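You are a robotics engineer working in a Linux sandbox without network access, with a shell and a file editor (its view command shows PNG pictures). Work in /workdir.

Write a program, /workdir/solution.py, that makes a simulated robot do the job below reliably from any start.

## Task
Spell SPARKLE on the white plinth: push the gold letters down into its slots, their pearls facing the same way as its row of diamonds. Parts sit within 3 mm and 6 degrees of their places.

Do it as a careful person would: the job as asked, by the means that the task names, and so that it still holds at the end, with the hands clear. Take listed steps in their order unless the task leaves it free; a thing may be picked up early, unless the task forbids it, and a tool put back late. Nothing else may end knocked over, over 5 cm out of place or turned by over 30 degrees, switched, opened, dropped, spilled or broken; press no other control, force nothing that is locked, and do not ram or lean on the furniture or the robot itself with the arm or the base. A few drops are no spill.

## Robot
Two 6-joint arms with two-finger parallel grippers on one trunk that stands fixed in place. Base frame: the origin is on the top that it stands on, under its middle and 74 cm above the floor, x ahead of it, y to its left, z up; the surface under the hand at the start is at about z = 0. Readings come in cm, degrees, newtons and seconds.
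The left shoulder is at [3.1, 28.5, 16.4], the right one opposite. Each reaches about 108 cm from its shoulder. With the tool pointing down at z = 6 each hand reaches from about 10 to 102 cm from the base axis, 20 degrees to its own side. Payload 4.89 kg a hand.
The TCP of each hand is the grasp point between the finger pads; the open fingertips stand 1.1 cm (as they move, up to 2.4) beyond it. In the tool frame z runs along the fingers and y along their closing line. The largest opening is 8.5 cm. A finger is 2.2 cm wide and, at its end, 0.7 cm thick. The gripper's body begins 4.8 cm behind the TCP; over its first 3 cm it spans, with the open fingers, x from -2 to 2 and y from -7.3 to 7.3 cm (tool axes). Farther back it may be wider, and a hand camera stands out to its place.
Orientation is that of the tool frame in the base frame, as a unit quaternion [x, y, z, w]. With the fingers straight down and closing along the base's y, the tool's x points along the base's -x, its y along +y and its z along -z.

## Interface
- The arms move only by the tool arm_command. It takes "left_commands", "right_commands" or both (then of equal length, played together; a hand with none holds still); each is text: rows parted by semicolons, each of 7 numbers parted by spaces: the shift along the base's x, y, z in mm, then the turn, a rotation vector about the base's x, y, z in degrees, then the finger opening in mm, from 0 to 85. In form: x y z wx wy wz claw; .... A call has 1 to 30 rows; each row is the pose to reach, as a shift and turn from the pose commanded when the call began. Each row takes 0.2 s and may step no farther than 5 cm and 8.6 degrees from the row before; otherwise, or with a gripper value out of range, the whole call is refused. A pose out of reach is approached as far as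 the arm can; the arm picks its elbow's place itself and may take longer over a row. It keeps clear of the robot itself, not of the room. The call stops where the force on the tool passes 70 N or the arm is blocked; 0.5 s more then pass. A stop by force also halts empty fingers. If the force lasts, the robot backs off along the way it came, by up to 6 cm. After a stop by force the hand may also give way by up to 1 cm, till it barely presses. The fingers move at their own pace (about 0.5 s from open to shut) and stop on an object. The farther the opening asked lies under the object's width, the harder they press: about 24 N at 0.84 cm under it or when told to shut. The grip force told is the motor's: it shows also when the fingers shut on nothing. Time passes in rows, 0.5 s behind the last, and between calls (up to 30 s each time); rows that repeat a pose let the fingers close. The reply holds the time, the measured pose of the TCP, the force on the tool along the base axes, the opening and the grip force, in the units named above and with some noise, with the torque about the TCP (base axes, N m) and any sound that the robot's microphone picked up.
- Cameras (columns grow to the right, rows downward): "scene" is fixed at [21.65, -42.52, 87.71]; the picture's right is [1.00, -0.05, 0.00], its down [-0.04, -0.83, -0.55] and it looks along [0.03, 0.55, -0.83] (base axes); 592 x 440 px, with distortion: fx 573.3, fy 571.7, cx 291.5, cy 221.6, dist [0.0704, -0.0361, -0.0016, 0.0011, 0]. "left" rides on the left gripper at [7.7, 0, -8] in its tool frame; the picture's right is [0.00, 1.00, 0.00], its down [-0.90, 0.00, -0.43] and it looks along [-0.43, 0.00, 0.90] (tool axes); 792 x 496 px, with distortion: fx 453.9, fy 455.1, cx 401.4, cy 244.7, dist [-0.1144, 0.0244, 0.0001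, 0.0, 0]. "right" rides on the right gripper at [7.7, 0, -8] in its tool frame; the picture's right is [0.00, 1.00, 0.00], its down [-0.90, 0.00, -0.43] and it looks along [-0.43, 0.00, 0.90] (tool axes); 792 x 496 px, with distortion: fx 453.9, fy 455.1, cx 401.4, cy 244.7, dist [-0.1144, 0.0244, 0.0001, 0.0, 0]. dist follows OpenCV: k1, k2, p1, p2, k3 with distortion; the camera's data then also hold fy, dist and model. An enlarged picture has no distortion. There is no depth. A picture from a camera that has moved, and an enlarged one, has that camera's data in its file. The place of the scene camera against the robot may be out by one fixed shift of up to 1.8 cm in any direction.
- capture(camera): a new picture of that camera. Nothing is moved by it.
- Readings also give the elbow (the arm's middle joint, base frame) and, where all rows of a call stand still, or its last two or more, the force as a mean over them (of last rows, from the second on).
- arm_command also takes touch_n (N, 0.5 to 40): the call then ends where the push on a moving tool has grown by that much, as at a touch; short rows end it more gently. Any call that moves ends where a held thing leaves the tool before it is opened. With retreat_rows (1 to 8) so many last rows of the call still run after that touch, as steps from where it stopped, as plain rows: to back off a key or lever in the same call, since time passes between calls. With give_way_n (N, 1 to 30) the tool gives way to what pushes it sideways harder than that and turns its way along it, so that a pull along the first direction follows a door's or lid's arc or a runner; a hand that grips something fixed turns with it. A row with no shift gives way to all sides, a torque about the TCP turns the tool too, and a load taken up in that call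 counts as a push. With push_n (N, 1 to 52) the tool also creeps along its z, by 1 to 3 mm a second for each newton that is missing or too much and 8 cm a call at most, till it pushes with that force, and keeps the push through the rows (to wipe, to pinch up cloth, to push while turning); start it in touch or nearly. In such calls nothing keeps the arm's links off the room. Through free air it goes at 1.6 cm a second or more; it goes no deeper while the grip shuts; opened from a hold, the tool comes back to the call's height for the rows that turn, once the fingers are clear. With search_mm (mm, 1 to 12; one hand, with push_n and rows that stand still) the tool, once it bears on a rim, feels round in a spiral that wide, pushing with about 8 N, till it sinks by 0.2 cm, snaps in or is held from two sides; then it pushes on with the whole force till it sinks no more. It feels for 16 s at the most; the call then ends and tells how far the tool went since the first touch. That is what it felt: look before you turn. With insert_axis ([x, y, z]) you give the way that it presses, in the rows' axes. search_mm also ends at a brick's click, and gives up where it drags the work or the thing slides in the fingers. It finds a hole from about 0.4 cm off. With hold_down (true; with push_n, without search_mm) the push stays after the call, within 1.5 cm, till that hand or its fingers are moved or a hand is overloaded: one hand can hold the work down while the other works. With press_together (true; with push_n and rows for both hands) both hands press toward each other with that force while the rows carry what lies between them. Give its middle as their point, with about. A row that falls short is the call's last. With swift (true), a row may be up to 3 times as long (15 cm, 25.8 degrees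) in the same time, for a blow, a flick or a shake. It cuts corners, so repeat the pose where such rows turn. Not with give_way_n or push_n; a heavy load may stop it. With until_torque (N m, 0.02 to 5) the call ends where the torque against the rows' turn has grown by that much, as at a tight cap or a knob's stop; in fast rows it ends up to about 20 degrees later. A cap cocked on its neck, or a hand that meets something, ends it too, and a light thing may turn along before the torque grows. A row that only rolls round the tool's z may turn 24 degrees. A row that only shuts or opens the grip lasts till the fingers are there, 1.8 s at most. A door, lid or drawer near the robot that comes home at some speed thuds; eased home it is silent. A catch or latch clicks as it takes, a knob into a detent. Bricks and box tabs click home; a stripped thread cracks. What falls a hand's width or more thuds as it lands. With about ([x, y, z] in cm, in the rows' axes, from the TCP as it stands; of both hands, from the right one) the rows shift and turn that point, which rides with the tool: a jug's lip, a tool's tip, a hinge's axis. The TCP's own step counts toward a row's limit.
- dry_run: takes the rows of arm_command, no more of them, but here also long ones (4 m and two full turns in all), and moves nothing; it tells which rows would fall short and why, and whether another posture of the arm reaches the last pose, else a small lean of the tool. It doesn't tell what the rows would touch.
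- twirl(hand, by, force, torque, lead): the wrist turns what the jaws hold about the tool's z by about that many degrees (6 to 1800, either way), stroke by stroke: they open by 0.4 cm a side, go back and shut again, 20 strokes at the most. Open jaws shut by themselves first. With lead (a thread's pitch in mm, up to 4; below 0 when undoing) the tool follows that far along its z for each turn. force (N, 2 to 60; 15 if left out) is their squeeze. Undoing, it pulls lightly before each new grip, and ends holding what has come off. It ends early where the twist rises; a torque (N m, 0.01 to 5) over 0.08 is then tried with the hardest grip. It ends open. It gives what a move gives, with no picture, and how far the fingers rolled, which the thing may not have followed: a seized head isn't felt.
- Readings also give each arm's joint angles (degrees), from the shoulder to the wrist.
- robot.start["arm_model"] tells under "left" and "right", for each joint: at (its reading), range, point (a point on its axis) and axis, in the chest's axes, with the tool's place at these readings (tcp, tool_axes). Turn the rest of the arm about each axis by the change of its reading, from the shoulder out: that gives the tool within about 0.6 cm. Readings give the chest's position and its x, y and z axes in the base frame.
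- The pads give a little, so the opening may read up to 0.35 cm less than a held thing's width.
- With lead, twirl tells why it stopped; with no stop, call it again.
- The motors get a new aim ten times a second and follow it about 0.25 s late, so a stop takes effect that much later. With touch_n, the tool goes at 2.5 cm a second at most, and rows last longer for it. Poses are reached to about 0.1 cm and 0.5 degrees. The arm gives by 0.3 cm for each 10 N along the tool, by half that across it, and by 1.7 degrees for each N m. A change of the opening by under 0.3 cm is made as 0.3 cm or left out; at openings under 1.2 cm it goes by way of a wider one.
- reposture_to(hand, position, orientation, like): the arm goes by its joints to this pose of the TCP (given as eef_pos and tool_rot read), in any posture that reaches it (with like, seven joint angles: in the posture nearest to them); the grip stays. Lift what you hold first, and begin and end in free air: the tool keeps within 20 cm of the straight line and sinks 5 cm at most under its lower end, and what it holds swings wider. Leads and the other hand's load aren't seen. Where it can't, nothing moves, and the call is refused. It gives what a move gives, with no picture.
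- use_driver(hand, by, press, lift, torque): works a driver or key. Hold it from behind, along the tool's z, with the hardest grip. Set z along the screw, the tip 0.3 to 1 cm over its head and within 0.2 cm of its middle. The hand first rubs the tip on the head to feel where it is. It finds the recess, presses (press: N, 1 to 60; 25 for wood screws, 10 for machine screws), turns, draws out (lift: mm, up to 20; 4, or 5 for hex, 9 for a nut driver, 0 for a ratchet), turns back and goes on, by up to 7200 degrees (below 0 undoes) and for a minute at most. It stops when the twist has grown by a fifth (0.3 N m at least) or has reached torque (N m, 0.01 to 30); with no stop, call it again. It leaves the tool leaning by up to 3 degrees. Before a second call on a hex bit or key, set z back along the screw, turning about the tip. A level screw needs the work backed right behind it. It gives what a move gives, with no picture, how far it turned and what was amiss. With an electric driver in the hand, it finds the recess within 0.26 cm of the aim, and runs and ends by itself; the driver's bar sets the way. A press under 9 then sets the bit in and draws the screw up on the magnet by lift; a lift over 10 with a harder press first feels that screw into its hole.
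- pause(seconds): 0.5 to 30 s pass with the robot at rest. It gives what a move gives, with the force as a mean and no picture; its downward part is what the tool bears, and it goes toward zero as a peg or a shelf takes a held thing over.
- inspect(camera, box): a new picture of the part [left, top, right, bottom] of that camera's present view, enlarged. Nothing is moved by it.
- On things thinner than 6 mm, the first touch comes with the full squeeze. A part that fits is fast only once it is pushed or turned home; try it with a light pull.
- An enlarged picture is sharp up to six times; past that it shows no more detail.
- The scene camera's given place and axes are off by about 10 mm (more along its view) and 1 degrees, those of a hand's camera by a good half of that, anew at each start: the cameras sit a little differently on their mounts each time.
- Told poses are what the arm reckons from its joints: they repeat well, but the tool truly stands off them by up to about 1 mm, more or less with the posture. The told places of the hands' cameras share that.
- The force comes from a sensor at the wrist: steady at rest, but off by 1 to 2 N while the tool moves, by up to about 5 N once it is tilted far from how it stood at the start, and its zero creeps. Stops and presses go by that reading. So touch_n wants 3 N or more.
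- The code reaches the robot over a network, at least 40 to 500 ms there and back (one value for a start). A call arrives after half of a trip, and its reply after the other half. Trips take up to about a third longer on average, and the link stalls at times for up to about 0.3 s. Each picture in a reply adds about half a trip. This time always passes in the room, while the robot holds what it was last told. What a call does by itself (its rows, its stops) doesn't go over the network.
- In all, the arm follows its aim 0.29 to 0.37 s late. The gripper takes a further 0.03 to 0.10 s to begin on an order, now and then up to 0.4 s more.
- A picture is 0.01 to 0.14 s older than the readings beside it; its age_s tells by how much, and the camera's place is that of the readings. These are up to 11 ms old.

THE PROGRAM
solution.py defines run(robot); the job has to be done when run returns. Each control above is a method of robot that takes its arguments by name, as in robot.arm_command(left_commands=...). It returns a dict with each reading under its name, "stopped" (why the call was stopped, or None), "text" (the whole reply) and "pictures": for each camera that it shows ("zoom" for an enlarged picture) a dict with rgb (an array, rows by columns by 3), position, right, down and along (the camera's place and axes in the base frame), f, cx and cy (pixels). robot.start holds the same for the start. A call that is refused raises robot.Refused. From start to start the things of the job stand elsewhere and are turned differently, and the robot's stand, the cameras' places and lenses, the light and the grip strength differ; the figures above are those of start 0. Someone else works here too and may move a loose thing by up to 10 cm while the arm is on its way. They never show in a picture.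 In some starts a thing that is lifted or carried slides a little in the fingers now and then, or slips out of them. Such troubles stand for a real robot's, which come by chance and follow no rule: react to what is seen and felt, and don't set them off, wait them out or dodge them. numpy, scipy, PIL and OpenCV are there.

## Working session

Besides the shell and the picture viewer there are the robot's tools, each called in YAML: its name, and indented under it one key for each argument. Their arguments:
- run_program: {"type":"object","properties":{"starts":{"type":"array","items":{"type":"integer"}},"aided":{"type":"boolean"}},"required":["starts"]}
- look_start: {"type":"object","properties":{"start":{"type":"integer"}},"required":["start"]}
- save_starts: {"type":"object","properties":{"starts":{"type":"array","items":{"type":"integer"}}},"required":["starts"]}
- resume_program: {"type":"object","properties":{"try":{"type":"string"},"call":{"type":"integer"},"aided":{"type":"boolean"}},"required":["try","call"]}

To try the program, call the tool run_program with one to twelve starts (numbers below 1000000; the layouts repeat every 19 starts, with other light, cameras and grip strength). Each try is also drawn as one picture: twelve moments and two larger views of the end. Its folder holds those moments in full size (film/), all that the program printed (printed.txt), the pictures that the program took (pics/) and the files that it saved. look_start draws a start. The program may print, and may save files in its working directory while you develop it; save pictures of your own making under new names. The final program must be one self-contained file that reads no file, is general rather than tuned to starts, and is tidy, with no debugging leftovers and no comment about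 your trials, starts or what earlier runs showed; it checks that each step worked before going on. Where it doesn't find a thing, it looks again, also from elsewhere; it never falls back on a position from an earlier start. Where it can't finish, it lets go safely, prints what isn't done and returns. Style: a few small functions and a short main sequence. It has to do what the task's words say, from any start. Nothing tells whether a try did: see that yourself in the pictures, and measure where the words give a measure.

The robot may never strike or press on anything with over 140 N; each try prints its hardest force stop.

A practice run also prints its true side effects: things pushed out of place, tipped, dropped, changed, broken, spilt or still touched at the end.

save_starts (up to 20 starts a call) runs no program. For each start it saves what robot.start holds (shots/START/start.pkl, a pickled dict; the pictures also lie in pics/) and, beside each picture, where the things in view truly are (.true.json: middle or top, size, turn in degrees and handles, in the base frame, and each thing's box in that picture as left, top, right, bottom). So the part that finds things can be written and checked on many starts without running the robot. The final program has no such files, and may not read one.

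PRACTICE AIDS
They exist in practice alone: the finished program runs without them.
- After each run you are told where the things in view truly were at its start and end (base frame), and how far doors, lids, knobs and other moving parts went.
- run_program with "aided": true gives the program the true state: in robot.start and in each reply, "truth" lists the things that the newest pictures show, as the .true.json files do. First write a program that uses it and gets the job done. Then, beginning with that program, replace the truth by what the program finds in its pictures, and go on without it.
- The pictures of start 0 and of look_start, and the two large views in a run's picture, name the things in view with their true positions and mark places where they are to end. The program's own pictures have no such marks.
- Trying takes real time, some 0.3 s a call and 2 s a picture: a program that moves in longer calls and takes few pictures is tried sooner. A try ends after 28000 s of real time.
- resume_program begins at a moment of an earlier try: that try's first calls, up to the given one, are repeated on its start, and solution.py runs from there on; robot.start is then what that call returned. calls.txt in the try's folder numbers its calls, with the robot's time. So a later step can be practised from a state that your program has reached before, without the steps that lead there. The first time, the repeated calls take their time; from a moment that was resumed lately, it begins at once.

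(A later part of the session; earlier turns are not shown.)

```bash
cd /workdir; cat src/d_move.py src/e_view.py
```

```text
# ---------------------------------------------------------------- the cell and moving in it

CLUTTER = 9.0  # nothing on the table is higher than this
PLAY = 1.4  # the fingers open this much wider than what they go round
BERTH = 1.5  # the extra room that an arm's links want from the other arm
FRONT_LIMIT, RIGHT_LIMIT, LEFT_LIMIT = 69, -54.5, 85  # the arms keep within these, short of the walls and the shelf
FOOT = {hand: arm_balls(hand, HOME[hand])[0][:4] for hand in HANDS}
ENVELOPE = np.array([[0, 0, -11, 7.8]])  # the robot keeps its own parts out of this ball round a hand
NOTHING = np.array([[0, 0, -99, 0]])


@dataclass
class Cell:
    """The robot and what it knows."""
    robot: object
    now: dict
    claw: dict = field(default_factory=lambda: dict.fromkeys(HANDS, 8.5))
    things: dict = field(default_factory=dict)  # name: pose in the base frame
    held: dict = field(default_factory=dict)  # hand: (letter, the tool's pose in the letter's frame)
    mount: dict = field(default_factory=dict)  # hand: the camera's true pose in its told one
    front_known: bool = False
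    unsure: bool = True
    setbacks: int = 0  # since the last letter went in
    dice: np.random.Generator = field(default_factory=lambda: np.random.default_rng(0))

    def tool(self, hand):
        return pose(self.now[hand + "_eef_pos"], Rotation.from_quat(self.now[hand + "_tool_rot"]).as_matrix())

    def joints(self, hand):
        return np.delete(self.now[hand + "_joint angles"], 2)

    def opening(self, hand):
        return round(self.now[hand + "_opening"], 1)

    def free_hands(self):
        return [hand for hand in HANDS if hand not in self.held]

    def load(self, hand):
        """The pose of the letter in a hand."""
        return self.tool(hand) @ inverse(self.held[hand][1])

    def slot(self, letter):
        return self.things["plinth"] @ SEATS[letter]


def room_gap(balls, floor):
    x, y, z, radius = np.moveaxis(balls, -1, 0)
    return (np.min([z - floor, FRONT_LIMIT - x, y - RIGHT_LIMIT, LEFT_LIMIT - y], 0) - radius).min(-1)


def things_gap(things, balls):
    return np.min([thing_gap(name, frame, balls) for name, frame in things.items()], 0)


def letter_poses(cell):
    return [frame for name, frame in cell.things.items() if name in STROKES]


def drum_gap(hand, pan, frames):
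    """The least gap between an arm's shoulder drum, on its way out to a pan, and letters at these poses."""
    letters = np.vstack([NOTHING, *(moved_balls(frame, LETTER_BALLS) for frame in frames)])
    gaps = ball_gap(DRUM[:, None] * np.r_[MIRROR[hand], 1], letters)
    return np.interp(pan, PANS, np.minimum.accumulate(gaps[::-1])[::-1])


def least_pan(cell, hand):
    """An arm stays on the inner side of the letters that its drum would strike, and of the one about to stand there."""
    frames = letter_poses(cell) + [cell.slot(letter) for letter, _ in cell.held.values()]
    return PANS[np.argmax(drum_gap(hand, PANS, frames) > 0)]


def usable_joints(cell, hand, tools):
    joints = joints_for(hand, tools)
    return np.where(joints[..., :1] >= least_pan(cell, hand), joints, np.nan)


def gripper_balls(cell, hand):
    """The gripper as it is, with its load, in the tool frame."""
    load = [moved_balls(inverse(cell.held[hand][1]), LETTER_BALLS)] if hand in cell.held else []
    return np.vstack(load + [hand_balls(round(cell.claw[hand], 1) or cell.opening(hand))])


def link_balls(hand, joints):
    return np.concatenate(arm_balls(hand, joints), -2)[..., 4:, :] + [0, 0, 0, BERTH]


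def body_balls(cell, hand, joints=None):
    """All of an arm that moves, as the other arm has to keep clear of it."""
    joints = cell.joints(hand) if joints is None else joints
    gripper = moved_balls(skeleton(hand, joints)[-1], gripper_balls(cell, hand))
    return np.concatenate([link_balls(hand, joints), gripper], -2)


def clearance(hand, joints, gripper, floor=CLUTTER, others=NOTHING):
    """The least gap, in each posture, between an arm and the room, the robot and other balls.

    The post wants a wide gap, and the wrist has to stay ahead of the shoulder or the arm flips over."""
    foot, upper, fore, end = arm_balls(hand, joints)
    shoulder, _, _, centre, aside, tool = skeleton(hand, joints)
    gripper, links = moved_balls(tool, gripper), np.concatenate([upper, fore, end], -2)
    front = np.concatenate([end, gripper, moved_balls(tool, ENVELOPE)], -2)
    whole = np.concatenate([upper, fore, front], -2)
    return np.min([room_gap(gripper, floor), room_gap(links, max(floor, CLUTTER - 1)) - .5,
                   (ball_gap(whole, POST) - 1) / 3, ball_gap(whole, FOOT[OTHER[hand]]) - 1,
                   ball_gap(links, others) - 1 - BERTH, ball_gap(gripper, others) - 1,
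                   ball_gap(front, np.concatenate([foot, upper], -2)) - 2, 2 * ball_gap(front[..., -6:, :], fore[..., 3:, :]) - .6,
                   np.cross(centre - shoulder, aside)[..., 2] * MIRROR[hand][1] - 6], 0)


def effort(a, b):
    return length((b - a) * JOINT_COST)


def shuffled(cell, costs):
    """After setbacks, chance has a say, so that a choice that failed is not made again and again."""
    return costs + .08 * cell.setbacks * cell.dice.random(len(costs))


def find_route(cell, hand, goal, margin=2.0):
    """Postures from the present one to the goal with free straight joint moves between them."""
    start, gripper, others = cell.joints(hand), gripper_balls(cell, hand), body_balls(cell, OTHER[hand])
    ends = clearance(hand, np.array([start, goal]), gripper, others=others)

    def free(a, b):
        line = np.linspace(a, b, int(np.abs((b - a) * JOINT_COST).max() * 50) + 4)
        need = np.min([margin + 0 * line[:, 0], ends[0] - .2 + 4 * effort(start, line), ends[1] - .2 + 4 * effort(goal, line)], 0)
        return all((clearance(hand, line[k::4], gripper, others=others) > need[k::4]).all() for k in (1, 3, 0, 2))

    if not ends[1] > 0:
        return None
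    if free(start, goal):
        return [start, goal]
    vias = start + cell.dice.uniform(-.1, 1.1, (500, 1)) * (goal - start)
    vias += cell.dice.normal(size=(500, 6)) * cell.dice.random((500, 1)) * [30, 30, 30, 40, 30, 30]

    def by_detour(postures):
        postures = np.clip(postures, np.r_[least_pan(cell, hand), JOINT_LOW[1:]], JOINT_HIGH)
        postures = postures[clearance(hand, postures, gripper, others=others) > margin + 1]
        return list(postures[np.argsort(effort(start, postures) + effort(postures, goal))])

    trees, vias = ([[start]], [[goal]]), by_detour(vias)
    for via in vias[:25] + vias[25::4] + by_detour(PARKING)[:20]:
        joined = []
        for tree in trees:
            nearest = tree[:1] + sorted(tree[1:], key=lambda path: effort(path[-1], via))[:1]
            joined.append(next((path + [via] for path in nearest if free(path[-1], via)), None))
            tree += filter(None, joined[-1:])
        if all(joined):
            return joined[0] + joined[1][-2::-1]
    return None


def play(cell, hand, poses, **options):
    """Move through tool poses; True if the last one was reached."""
    for first in range(0, len(poses), 26):
        part, origin = poses[first:first + 26], cell.tool(hand)
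        rows = [(*(10 * (p[:3, 3] - origin[:3, 3])), *turn_between(origin, p), 10 * cell.claw[hand]) for p in part]
        text = "; ".join(" ".join(f"{value:.2f}" for value in row) for row in rows)
        cell.now = cell.robot.arm_command(**{hand + "_commands": text}, **options)
        stopped = cell.now["stopped"]
        if stopped and "left the tool" in stopped:
            cell.now = cell.robot.pause(seconds=1.5)
        for holder in list(cell.held):
            if cell.opening(holder) < .5:
                cell.unsure = True
                raise Trouble(f"{cell.held.pop(holder)[0]} slipped out of the {holder} hand")
        if stopped or length(cell.tool(hand)[:3, 3] - part[-1][:3, 3]) > .6:
            return False
    return True


def follow(cell, hand, route, goal=None):
    if route is None:
        raise NoWay(f"the {hand} arm has no free way")
    poses = []
    for a, b in zip(route, route[1:]):
        line = skeleton(hand, np.linspace(a, b, 41))[-1]
        steps = [max(length(q[:3, 3] - p[:3, 3]) / 4.2, length(turn_between(p, q)) / 7.5) for p, q in zip(line, line[1:])]
        count = int(max(40 * max(steps), np.abs(b - a).max() / 9)) + 1
        shares = np.r_[.4, np.arange(1, count), count - .3, count] / count
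        poses += list(skeleton(hand, a + shares[:, None] * (b - a))[-1])
    if play(cell, hand, poses + [poses[-1] if goal is None else goal]):
        return
    if not cell.now["stopped"]:
        raise NoWay(f"the {hand} arm fell short")
    cell.unsure, cell.setbacks = True, cell.setbacks + 3
    reached = np.argmin([sum(mismatch(passed, cell.tool(hand))) for passed in poses])
    slide(cell, hand, poses[max(reached - 2, 0)])
    raise Trouble(f"the {hand} arm was stopped on its way")


def make_way(cell, hand, needed=NOTHING, wanted=NOTHING):
    """Park an arm clear of the needed balls and, as far as it can be, of the wanted ones."""
    room = clearance(hand, PARKING, gripper_balls(cell, hand), others=body_balls(cell, OTHER[hand]))
    postures = PARKING[(PARKING[:, 0] >= least_pan(cell, hand)) & (room > 2)]
    body = body_balls(cell, hand, postures)
    costs = np.maximum(6 - ball_gap(body, needed), 0) + .15 * np.clip(6 - ball_gap(body, wanted), 0, 12)
    for joints in postures[np.argsort(shuffled(cell, costs + effort(cell.joints(hand), postures)))[:5]]:
        with suppress(NoWay):
            return follow(cell, hand, find_route(cell, hand, joints))


def travel(cell, hand, goal, then=(), sight=NOTHING, shoo=True):
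    """Go to a tool pose through free air. The other arm leaves if it is in the way there, then or of the sight."""
    joints, other = joints_for(hand, np.array([goal, *then])), OTHER[hand]
    if np.isnan(joints).any():
        raise NoWay(f"the {hand} arm does not reach there")
    needed = np.vstack([*body_balls(cell, hand, joints), sight])
    if shoo:
        if ball_gap(needed, body_balls(cell, other)) > 2 and cell.joints(other)[0] > least_pan(cell, other) - 1:
            with suppress(NoWay):
                return follow(cell, hand, find_route(cell, hand, joints[0]), goal)
        make_way(cell, other, needed, np.vstack(body_balls(cell, hand, np.linspace(cell.joints(hand), joints[0], 6))))
    follow(cell, hand, find_route(cell, hand, joints[0]), goal)


def slide(cell, hand, goal, step=1.5, **options):
    """Move the tool in a straight line; True if it got there."""
    origin = cell.tool(hand)
    shift, twist = goal[:3, 3] - origin[:3, 3], turn_between(origin, goal)
    shares = np.linspace(0, 1, int(max(length(shift) / step, length(twist) / 4)) + 2)[1:, None]
    return play(cell, hand, pose(origin[:3, 3] + shares * shift, turn(shares * twist) @ origin[:3, :3]), **options)


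def feel(cell, hand, goal, force=6):
    """Slide to a pose that should be reached without a touch."""
    if not slide(cell, hand, goal, .5, touch_n=force):
        cell.unsure = True
        raise Trouble(f"the {hand} hand met something")


def set_claw(cell, hand, opening):
    cell.claw[hand] = min(opening, 8.5)
    play(cell, hand, [cell.tool(hand)] * 3)


def backed(tools, distance=7):
    return tools @ pose(-distance * Z)


def raised(tools, gripper):
    """The poses straight above these at which the gripper's balls are clear of the clutter."""
    balls = moved_balls(tools, gripper)
    rise = np.maximum(CLUTTER + 1 - (balls[..., 2] - balls[..., 3]).min(-1), 0)
    return pose(rise[..., None] * Z) @ tools


def withdraw(cell, hand):
    """Bring a hand up out of the clutter. If it is to be empty, it first opens and backs away."""
    if hand not in cell.held:
        if cell.claw[hand] == 0:
            set_claw(cell, hand, cell.opening(hand) + PLAY)
        slide(cell, hand, backed(cell.tool(hand)), 1)
    above = raised(cell.tool(hand), gripper_balls(cell, hand))
    if above[2, 3] > cell.tool(hand)[2, 3] + .3:
        slide(cell, hand, above)


# ---------------------------------------------------------------- looking

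CAMERA = pose([7.7, 0, -7.97], [[0, -.9028, -.43], [1, 0, 0], [0, -.43, .9028]])


def disc(radius):
    return cv2.getStructuringElement(cv2.MORPH_ELLIPSE, (2 * int(radius) + 1,) * 2)


def sample(image, pixels, outside=0):
    """The image's values at pixel positions of any shape."""
    flat = pixels.reshape(-1, 2).astype(np.float32)
    rows = np.pad(flat, ((0, -len(flat) % 512 + 512), (0, 0))).reshape(-1, 512, 2)
    values = cv2.remap(image, rows, None, cv2.INTER_LINEAR, borderValue=outside)
    return values.reshape(-1, *image.shape[2:])[:len(flat)].reshape(pixels.shape[:-1] + image.shape[2:])


def smooth(image):
    return cv2.GaussianBlur(image, (0, 0), .7)


def tint(warmth, light):
    return warmth / (light + 40)


@dataclass
class View:
    """A picture, where its camera stood, the robot's balls at that time, its subject's distance and the plinth's pose if known."""
    hand: str
    rgb: np.ndarray
    lens: np.ndarray
    bend: np.ndarray
    told: np.ndarray
    camera: np.ndarray
    robot: np.ndarray
    distance: float
    plinth: np.ndarray

    @property
    def eye(self):
        return self.camera[:3, 3]

    def scale(self, point):
        """Pixels to the cm at a point."""
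        return self.lens[0, 0] / max((point - self.eye) @ self.camera[:3, 2], 1)

    def pixels(self, points):
        local = (points - self.eye) @ self.camera[:3, :3]
        flat = local[..., :2] / np.maximum(local[..., 2:], .5)
        square = np.minimum(dot(flat, flat), 2)[..., None]
        return flat * (1 + self.bend[0] * square + self.bend[1] * square**2) * self.lens.diagonal()[:2] + self.lens[:2, 2]

    @cached_property
    def light(self):
        return smooth(self.rgb.mean(-1, np.float32))

    @cached_property
    def warmth(self):
        """How much yellower than the grey table each pixel is."""
        yellow = smooth(self.rgb[..., :2].mean(-1, np.float32) - self.rgb[..., 2])
        ratio = (yellow / (self.light + 1))[(self.light > 50) & (self.free > 0)]
        grey = np.median(ratio[ratio < np.percentile(ratio, 20) + .1]) if ratio.size else 0
        return yellow - np.float32(grey) * self.light

    @cached_property
    def gold(self):
        """From 0 to 1: whether a pixel shows gold, a narrow glaring strip or a pearl amid these.

        Before the white plinth, glare is no proof either way."""
        scale, hue = self.lens[0, 0] / self.distance, tint(self.warmth, self.light)
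        ground = cv2.morphologyEx(self.light, cv2.MORPH_OPEN, np.ones((int(2.2 * scale) | 1,) * 2, np.uint8))
        glare = np.minimum(((self.light - ground) / (self.light + 20) - .1) / .1, (self.light - 170) / 30)
        if self.plinth is not None:
            glare[(silhouette(self, "plinth", self.plinth) > 0) & (glare > .5)] = .5
        metal = np.clip(np.maximum((hue - .17) / .12, glare), 0, 1)
        pearl = cv2.morphologyEx(metal, cv2.MORPH_CLOSE, disc(.4 * scale + 1)) * np.clip((hue - .035) / .03, 0, 1)
        return cv2.morphologyEx(np.maximum(metal, pearl), cv2.MORPH_CLOSE, disc(.12 * scale + 1))

    @cached_property
    def free(self):
        """1 where the robot is not in the picture."""
        mask = np.ones(self.rgb.shape[:2], np.uint8)
        for ball, (u, v) in zip(self.robot, self.pixels(self.robot[:, :3])):
            depth = (ball[:3] - self.eye) @ self.camera[:3, 2]
            if depth > ball[3]:
                cv2.circle(mask, (int(u), int(v)), int(self.lens[0, 0] * ball[3] / depth) + 4, 0, -1)
        return mask

    def sees(self, points, boxes=()):
        """Whether points are in the picture and behind neither the robot nor one of the boxes."""
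        rays = points - self.eye
        reach, way = length(rays)[:, None], unit(rays)
        centres = self.robot[:, :3] - self.eye
        along = way @ centres.T
        hit = (dot(centres, centres) - along**2 < (self.robot[:, 3] + .15)**2) & (along > 0) & (along < reach + .3)
        pixels = self.pixels(points)
        within = ((pixels > 6) & (pixels < np.subtract(self.rgb.shape[1::-1], 7))).all(1)
        return within & ~hit.any(1) & ~hidden(self.eye, points, boxes)


def silhouette(view, name, frame):
    mask, hulls = np.zeros(view.rgb.shape[:2], np.uint8), hulls_of(name)
    corners = np.round(16 * view.pixels(place(frame, np.vstack(hulls)))).astype(np.int32)
    for piece in np.split(corners, np.cumsum([len(hull) for hull in hulls])[:-1]):
        cv2.fillConvexPoly(mask, cv2.convexHull(piece), 1, shift=4)
    return mask


def hidden(eye, points, boxes):
    behind = np.zeros(len(points), bool)
    for centre, half in boxes:
        origin, ray = place(inverse(centre), [eye]), (points - eye) @ centre[:3, :3] + 1e-9
        a, b = (-half - origin) / ray, (half - origin) / ray
        enters, leaves = np.minimum(a, b).max(1), np.maximum(a, b).min(1)
        behind |= (enters < np.minimum(leaves, 1)) & (leaves > 0)
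    return behind


def take_view(cell, hand, target):
    picture = cell.robot.capture(camera=hand)["pictures"][hand]
    lens = np.array([[picture["f"], 0, picture["cx"]], [0, picture["fy"], picture["cy"]], [0, 0, 1]])
    axes = Rotation.from_matrix(np.array([picture[axis] for axis in ("right", "down", "along")]).T)
    told = pose(picture["position"], axes.as_matrix())
    balls = [moved_balls(cell.tool(h), hand_balls(cell.opening(h))[:-5 if h == hand else None]) for h in HANDS]
    balls += [part for h in HANDS for part in arm_balls(h, cell.joints(h))]
    return View(hand, picture["rgb"], lens, np.array(picture["dist"]), told, told @ cell.mount.get(hand, np.eye(4)),
                np.vstack(balls + [POST]), length(told[:3, 3] - target), cell.things.get("plinth"))


SIDES = np.vstack([bearing(np.arange(0, 360, step), elevation)
                   for elevation, step in ((88, 360), (75, 45), (60, 30), (45, 20), (30, 20), (18, 20))])


def sight_line(eyes, target):
    """Balls that fill the way from cameras to a target, but for its last part."""
    return np.linspace(np.insert(eyes, 3, 1, axis=-1), np.r_[target, 3.5], 10, axis=-2)[..., :-2, :]


def viewpoints(cell, hand, target, distance, dislike, roll, others):
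    """Costs and tool poses that show the target well, clear of other balls; dislike rates the SIDES to look from."""
    costs = dislike(SIDES)
    sides, costs = SIDES[costs < 3], costs[costs < 3]
    right = unit(np.cross(Z, sides))
    level = np.stack([right, np.cross(-sides, right), -sides], -1)
    ranges = distance * np.array([1, 1.25, 1.6])
    cameras = pose(target + ranges[:, None, None, None] * sides[:, None], level[:, None] @ turn(np.arange(0, 360, 30)[:, None] * Z))
    costs = costs[:, None] + np.array([0, .35, .9])[:, None, None] - cameras[..., :3, 0] @ roll
    eyes, tools = cameras.reshape(-1, 4, 4)[:, :3, 3], cameras.reshape(-1, 4, 4) @ inverse(CAMERA)
    joints = usable_joints(cell, hand, tools)
    costs = shuffled(cell, costs.ravel()) + .3 * effort(cell.joints(hand), joints)
    found = []
    for some in np.array_split(np.argsort(costs)[:min(1200, np.isfinite(costs).sum())], 20):
        if len(some) and len(found) < 4:
            sight, (foot, upper) = sight_line(eyes[some], target), arm_balls(hand, joints[some])[:2]
            good = clearance(hand, joints[some], gripper_balls(cell, hand), others=others) > 2
            good &= ball_gap(sight, np.concatenate([foot[:, 1:], upper], 1)) > 0
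            good &= ball_gap(sight, np.vstack([POST, FOOT[OTHER[hand]], others[others[:, 3] > 2]])) > 0
            found += [(costs[k], hand, tools[k]) for k in some[good]]
    return found[:4]


def look(cell, hands, target, distance, dislike, roll=0 * X, shoo=True):
    """Point the best placed of the hands' cameras at the target and take a picture; None if none gets there."""
    cell.claw.update(dict.fromkeys(hands, 8.5))
    options = []
    for hand in hands:
        body = body_balls(cell, OTHER[hand])
        others = NOTHING if shoo else np.vstack([body, body - [0, 0, 8, 0]])
        options += viewpoints(cell, hand, target, distance, dislike, roll, others)
    for _, hand, tool in sorted(options, key=lambda option: option[0]):
        with suppress(NoWay):
            travel(cell, hand, tool, sight=sight_line((tool @ CAMERA)[:3, 3], target), shoo=shoo)
            return take_view(cell, hand, target)
    return None


def towards(side):
    return lambda sides: np.arccos(np.clip(sides @ unit(side), -1, 1)) * 2
```

```bash
cd /workdir; cat src/f_fit.py src/g_find.py
```

```text
# ---------------------------------------------------------------- fitting shapes to pictures

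FREE, ON_TABLE = (3, 3, 3, 30, 30, 30), (3, 3, 1e-4, 1e-4, 1e-4, 30)
Fit = namedtuple("Fit", "frame share matched")  # a pose, and the share and number of edge points found there


def visible_edges(view, name, frame, boxes):
    """The points of a thing's edges that stand out in a view, and their two normals."""
    local = letter_edges(name) if name in STROKES else block_edges(name.split()[0])
    points, first, second = place(frame, local[:, 0]), local[:, 1] @ frame[:3, :3].T, local[:, 2] @ frame[:3, :3].T
    keep = dot(first, view.eye - points) * dot(second, view.eye - points) < 0
    if name == "plinth":
        keep[:] = True
    elif name not in STROKES:
        points, keep[:] = points - SIZES["stand"][2] * Z * ~keep[:, None], True
    keep[keep] = view.sees(points[keep], boxes)
    return points[keep], first[keep], second[keep]


def edge_response(view, name, line):
    """How much each place on short lines across the edges looks like the thing's edge."""
    def fall(values, span):
        return ndimage.gaussian_filter1d(-values, span, axis=1, order=1, mode="nearest") * 5 * span

    light = sample(view.light, line)
    if name not in STROKES:
        return fall(light, 1.5) * (1 if name == "plinth" else -1) / 60
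    warmth, gold = sample(view.warmth, line), sample(view.gold, line)
    glare = gold * np.clip((light - 220) / 25, 0, 1)
    change = np.maximum(fall(warmth, 1.5), 0) + .5 * np.abs(fall(light, 1.5))
    golden = np.max([fall(gold, 4), fall(tint(warmth, light), 4) / .3, fall(glare, 3)], 0)
    return np.minimum(change / 30, 2) * np.clip(golden, 0, 1)


def find_edges(view, name, frame, reach, boxes=()):
    """Edge points, how their image moves across the edge as they shift, how far off it is, and trust."""
    points, first, second = visible_edges(view, name, frame, boxes)
    centre = view.pixels(points)
    slope = np.stack([view.pixels(points + .01 * axis) - centre for axis in (X, Y, Z)], -1) / .01
    across = unit(dot(slope, np.cross(first, second)[:, None]))[:, ::-1] * [1, -1]
    outward = first + second if name in STROKES else first
    across *= np.sign(dot(across, dot(slope, outward[:, None])))[:, None]
    if name in STROKES:
        keep = sample(silhouette(view, name, frame), centre + 2 * across) == 0
        points, centre, slope, across = points[keep], centre[keep], slope[keep], across[keep]
    reach = max(reach * view.scale(frame[:3, 3]), 2.5)
    offsets = np.arange(-reach - 3, reach + 3, .5)
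    line = centre[:, None] + offsets[:, None] * across[:, None]
    response = edge_response(view, name, line) * np.exp(-.7 * (offsets / reach)**2) * (np.abs(offsets) <= reach)
    best = response.argmax(1)[:, None] if len(points) else np.zeros((0, 1), int)
    near = np.clip(response - .7 * np.take_along_axis(response, best, 1), 0, None)
    near *= np.abs(np.arange(len(offsets)) - best) <= 4
    trust = np.clip(np.take_along_axis(response, best, 1)[:, 0] / .5, 0, 1)
    lit = (trust > .3) | (sample(view.light, line).max(1) > 70)
    found = points, dot(np.swapaxes(slope, 1, 2), across[:, None]), near @ offsets / (near.sum(1) + 1e-9), trust
    return [part[lit] for part in found]


def robust_step(rows, misses, trust, spread):
    """The step that best explains the misses, outliers apart; spread is its prior's size."""
    step, scale = np.zeros(len(spread)), 1.5 * np.median(np.abs(misses[trust > .3]).tolist() + [1]) + .5
    for _ in range(6):
        weight = trust / (1 + ((misses - rows @ step) / scale)**2)
        step = np.linalg.solve(rows.T @ (rows * weight[:, None]) + np.diag(8 / np.square(spread)), rows.T @ (misses * weight))
        scale = max(.7 * scale, .7)
    return step


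def motion_rows(points, gradient, pivot):
    return np.c_[gradient, np.radians(np.cross(points - pivot, gradient))]


def moved_about(frame, step, pivot):
    return pose(pivot) @ nudge(step) @ pose(-pivot) @ frame


def all_but(things, *names):
    return {name: frame for name, frame in things.items() if name not in names}


def boxes_but(things, *names):
    return [box_of(name, frame) for name, frame in all_but(things, *names).items()]


def fit(views, name, frame, reaches, spread=FREE, boxes=(), axes=np.eye(3), riders=()):
    """Move a thing's pose onto its edges, and those of the letters that ride in it, in the views.

    Each reach is how far edges are looked for in one round. The spread tells how freely the
    thing may shift along and turn about the axes. The boxes are what may hide it."""
    axes = np.kron(np.eye(2), axes)
    for reach in reaches:
        parts, pivot = {name: frame} | {letter: frame @ SEATS[letter] for letter in riders}, box_of(name, frame)[0][:3, 3]
        found = [find_edges(view, part, at, reach, [*boxes, *boxes_but(parts, part)]) for view in views for part, at in parts.items()]
        points, gradient, misses, trust = map(np.concatenate, zip(*found))
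        rows = np.c_[motion_rows(points, gradient, pivot) @ axes, np.ones(len(points))]
        step = robust_step(rows, misses, trust, np.r_[spread, .5])
        frame = moved_about(frame, axes @ step[:6], pivot)
    matched = trust @ (np.abs(misses - rows @ step) < .7 + .05 * length(gradient))
    return Fit(frame, matched / (len(trust) + 8), matched)


# ---------------------------------------------------------------- finding the plinth and the stands

GRAIN = .4
TABLE = np.stack(np.meshgrid(np.arange(-3, 66, GRAIN), np.arange(-50, 83, GRAIN), [0.], indexing="ij"), -1)[:, :, 0]
STANDS = ("stand 1", "stand 2", "stand 3")
DIAMOND_PITCH = 1.5
CALIBRATION = [(-10, Z, X, 24), (0, Z - 1.4 * Y, X, 26), (8, Z - .8 * Y, -X, 34),  # aim along the plinth, side, roll, distance
               (10, Z, Y, 24), (0, Z + 1.4 * Y, -X, 26), (-8, Z + .8 * Y, X, 34)]


def plan_view(views, kind):
    """Over the table, at the height of a block's top: above 0 where it is as bright or dark as that top."""
    total, count = np.zeros((2,) + TABLE.shape[:2], np.float32)
    for view in views:
        pixels = view.pixels(TABLE + SIZES[kind][2] * Z)
        seen, light = sample(view.free, pixels) > 0, np.log(sample(view.light, pixels) + 10)
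        if seen.any():
            contrast = np.clip(light - np.median(light[seen]), -.9, .6)
            total += seen * (contrast - .15 if kind == "plinth" else -contrast - .3)
            count += seen
    return total / np.maximum(count, 1)


def match_block(plan, kind):
    """How well a block's top matches a plan view at best, and at which pose."""
    long, wide, high = np.array(SIZES[kind]) / [2, 2, 1]
    grid = np.stack(np.meshgrid(*[np.arange(-52, 53) * GRAIN] * 2, [0.], indexing="ij"), -1)[:, :, 0]
    best = -np.inf, None
    for yaw in range(0, 180, 3):
        x, y, _ = np.moveaxis(np.abs(grid @ turn(yaw * Z)), -1, 0)
        beyond = np.maximum(x - long, y - wide)
        inner, ring = beyond < 0, (beyond > 0) & (beyond < 1.6)
        pattern = inner / inner.sum() - ring / ring.sum()
        if kind == "plinth":
            slots = (y < .5) & (np.abs(x[..., None] - SLOTS).min(-1) < 1.1)
            pattern += .3 * (inner / inner.sum() - slots / slots.sum())
        score = cv2.filter2D(plan, -1, pattern.astype(np.float32), borderType=cv2.BORDER_CONSTANT)
        at = np.unravel_index(score.argmax(), score.shape)
        if score[at] > best[0]:
            best = score[at], pose(TABLE[at] + high * Z, turn(yaw * Z))
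    return best


def find_stands(cell, views):
    plan, stands = plan_view(views, "stand"), {}
    for name in STANDS:
        score, frame = match_block(plan, "stand")
        frame, share, _ = fit(views, name, frame, (1, .6, .3), ON_TABLE, boxes_but(cell.things, *STANDS))
        plan[length(TABLE - frame[:3, 3]) < 11] = -.3
        if score + share > .8:
            stands[name] = frame
    cell.things = all_but(cell.things, *STANDS) | stands


def seated(cell):
    """The letters that are known to stand in their slots."""
    misses = {name: mismatch(cell.things[name], cell.slot(name)) for name in WORD if name in cell.things}
    return [name for name, (distance, angle) in misses.items() if distance < .3 and angle < 6]


def move_plinth(cell, frame):
    """Note a new pose of the plinth, with the letters in it. Its front stays the side that it was."""
    yaw = heading(frame)
    if "plinth" in cell.things and frame[:3, 0] @ cell.things["plinth"][:3, 0] < 0:
        yaw += 180
    letters = seated(cell)
    cell.things["plinth"] = pose([*frame[:2, 3], SIZES["plinth"][2]], turn(yaw * Z))
    cell.things.update({letter: cell.slot(letter) for letter in letters})


def fit_plinth(cell, view, starts, spread=ON_TABLE):
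    """The plinth's pose in a view, near one of the given ones; None unless its edges, its ends too, are there."""
    riders, best = seated(cell), Fit(None, .55, 0)
    boxes = boxes_but(cell.things, "plinth", *riders) + [box_of(cell.held[hand][0], cell.load(hand)) for hand in cell.held]
    for start in starts:
        found = fit([view], "plinth", start, (1, .6, .3, .15, .1), spread, boxes, riders=riders)
        letters = [box_of(name, found.frame @ SEATS[name]) for name in riders]
        points, _, misses, trust = find_edges(view, "plinth", found.frame, .3, boxes + letters)
        ends = (trust * (np.abs(misses) < 2))[np.abs(place(inverse(found.frame), points)[:, 0]) > 17.9]
        if found.share > best.share + .02 and ends.sum() > .35 * (len(ends) - 3):
            best = found
    return best.frame


def spot_plinth(cell, view, spread=ON_TABLE):
    """The plinth's pose, wherever it is in a view, or None."""
    known, matched = cell.things["plinth"], match_block(plan_view([view], "plinth"), "plinth")[1]
    if matched[:3, 0] @ known[:3, 0] < 0:
        matched = matched @ ABOUT_FACE
    return fit_plinth(cell, view, [known] + [matched @ pose(shift * X) for shift in (0, -5, 5, -10, 10)], spread)


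def relocate_plinth(cell, guess):
    for side in (Z, Z + .6 * X, Z - .6 * Y, Z + .6 * Y):
        view = look(cell, cell.free_hands(), guess[:3, 3], 40, towards(side))
        frame = spot_plinth(cell, view) if view else None
        if frame is not None:
            return move_plinth(cell, frame)
    raise Trouble("the plinth was not found")


def solve_mount(views, frames):
    """The camera's true place on its hand, the plinth's pose and the pixels that stay unexplained."""
    found = [find_edges(view, "plinth", frame, .1) for view, frame in zip(views, frames)]
    x, y, _ = np.mean([frame[:3, 3] for frame in frames], 0)
    mount, plinth = np.eye(4), pose([x, y, SIZES["plinth"][2]], turn(heading(frames[0]) * Z))
    for _ in range(5):
        rows, misses = [], []
        for view, frame, (points, gradient, miss, _) in zip(views, frames, found):
            camera = view.told @ mount
            now = place(plinth @ inverse(frame), points)
            local, slope = place(inverse(camera), now), gradient @ view.camera[:3, :3]
            local *= place(inverse(view.camera), points)[:, 2:] / local[:, 2:]
            misses.append(miss - dot(slope, local - place(inverse(view.camera), points)))
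            rows.append(np.c_[motion_rows(now, slope @ camera[:3, :3].T, plinth[:3, 3]),
                              -motion_rows(local, slope, 0), np.ones(len(now))])
        rows, misses, trust = np.vstack(rows), np.concatenate(misses), np.concatenate([f[3] for f in found])
        step = robust_step(rows, misses, trust, np.r_[ON_TABLE, 2, 2, 2, 2, 2, 2, .5])
        plinth, mount = moved_about(plinth, step, plinth[:3, 3]), mount @ nudge(step[6:])
    return mount, plinth, np.percentile(np.abs(misses - rows @ step)[trust > .5], 90)


def calibrate(cell, hand):
    """Learn how a camera sits on its hand from a round of views in which the plinth stood still."""
    views, frames = [], []
    for along, side, roll, distance in 3 * CALIBRATION:
        plinth = cell.things["plinth"]
        view = look(cell, [hand], place(plinth, [along * X])[0], distance, towards(plinth[:3, :3] @ side),
                    plinth[:3, :3] @ roll * (.4 if plinth[0, 0] > 0 else -.4))
        frame = spot_plinth(cell, view, FREE) if view else None
        if frame is None:
            continue
        views, frames = (views + [view])[-len(CALIBRATION):], (frames + [frame])[-len(CALIBRATION):]
        move_plinth(cell, frame)
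        if len(views) == len(CALIBRATION):
            mount, plinth, miss = solve_mount(views, frames)
            if miss < 1.5:
                cell.mount[hand] = mount
                move_plinth(cell, plinth)
                return
    raise Trouble(f"the {hand} camera found no steady plinth")


def diamond_evidence(view, plinth, side, boxes):
    """Above 0 if this long side of the plinth is silvery and repeats at the diamonds' pitch, below 0 if it is plain."""
    x, z = np.meshgrid(np.arange(-16.5, 16.5, .05), np.arange(-2.35, -.6, .05))
    points = place(plinth, np.stack([x, 0 * x + side * SIZES["plinth"][1] / 2, z], -1))
    seen = view.sees(points[::11].reshape(-1, 3), boxes).reshape(-1, x.shape[1]).all(0)
    if seen.sum() * .05 < 4 * DIAMOND_PITCH:
        return 0
    light, warmth = sample(view.light, view.pixels(points)) + 10, sample(view.warmth, view.pixels(points))
    ripple = np.clip(np.log(light / ndimage.gaussian_filter1d(light, 6)), -.08, .08) * ndimage.minimum_filter1d(seen, 30)

    def power(waves):
        return (np.abs(ripple @ np.exp(2j * np.pi * np.outer(x[0], waves) / DIAMOND_PITCH))**2).mean(1) + 1e-9

    rhythm = np.median(np.log(power([1, 2, 3, 4]) / power([1.3, 1.5, 1.7, 2.3, 2.5, 2.7, 3.3, 3.5, 3.7]))) - 1.7
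    return rhythm + np.clip(1 - 25 * np.median((warmth / light)[:, seen]), -1.5, 1.5)


def find_front(cell):
    """Turn the plinth's frame so that its diamonds face the way of a letter's pearls."""
    evidence = 0
    for count, (along, side) in enumerate(product((0, -9, 9, 0), (-1, 1))):
        plinth = cell.things["plinth"]
        view = look(cell, cell.free_hands(), place(plinth, [(along, 3.5 * side, -1.4)])[0], 24,
                    towards(side * plinth[:3, 1] + .8 * Z))
        plinth = spot_plinth(cell, view) if view else None
        if plinth is not None:
            move_plinth(cell, plinth)
            evidence -= side * diamond_evidence(view, plinth, side, boxes_but(cell.things, "plinth"))
        if count and abs(evidence) > 2.5:
            cell.things["plinth"] = cell.things["plinth"] @ (ABOUT_FACE if evidence < 0 else np.eye(4))
            cell.front_known = True
            return
    raise Trouble("the diamonds were not seen")
```

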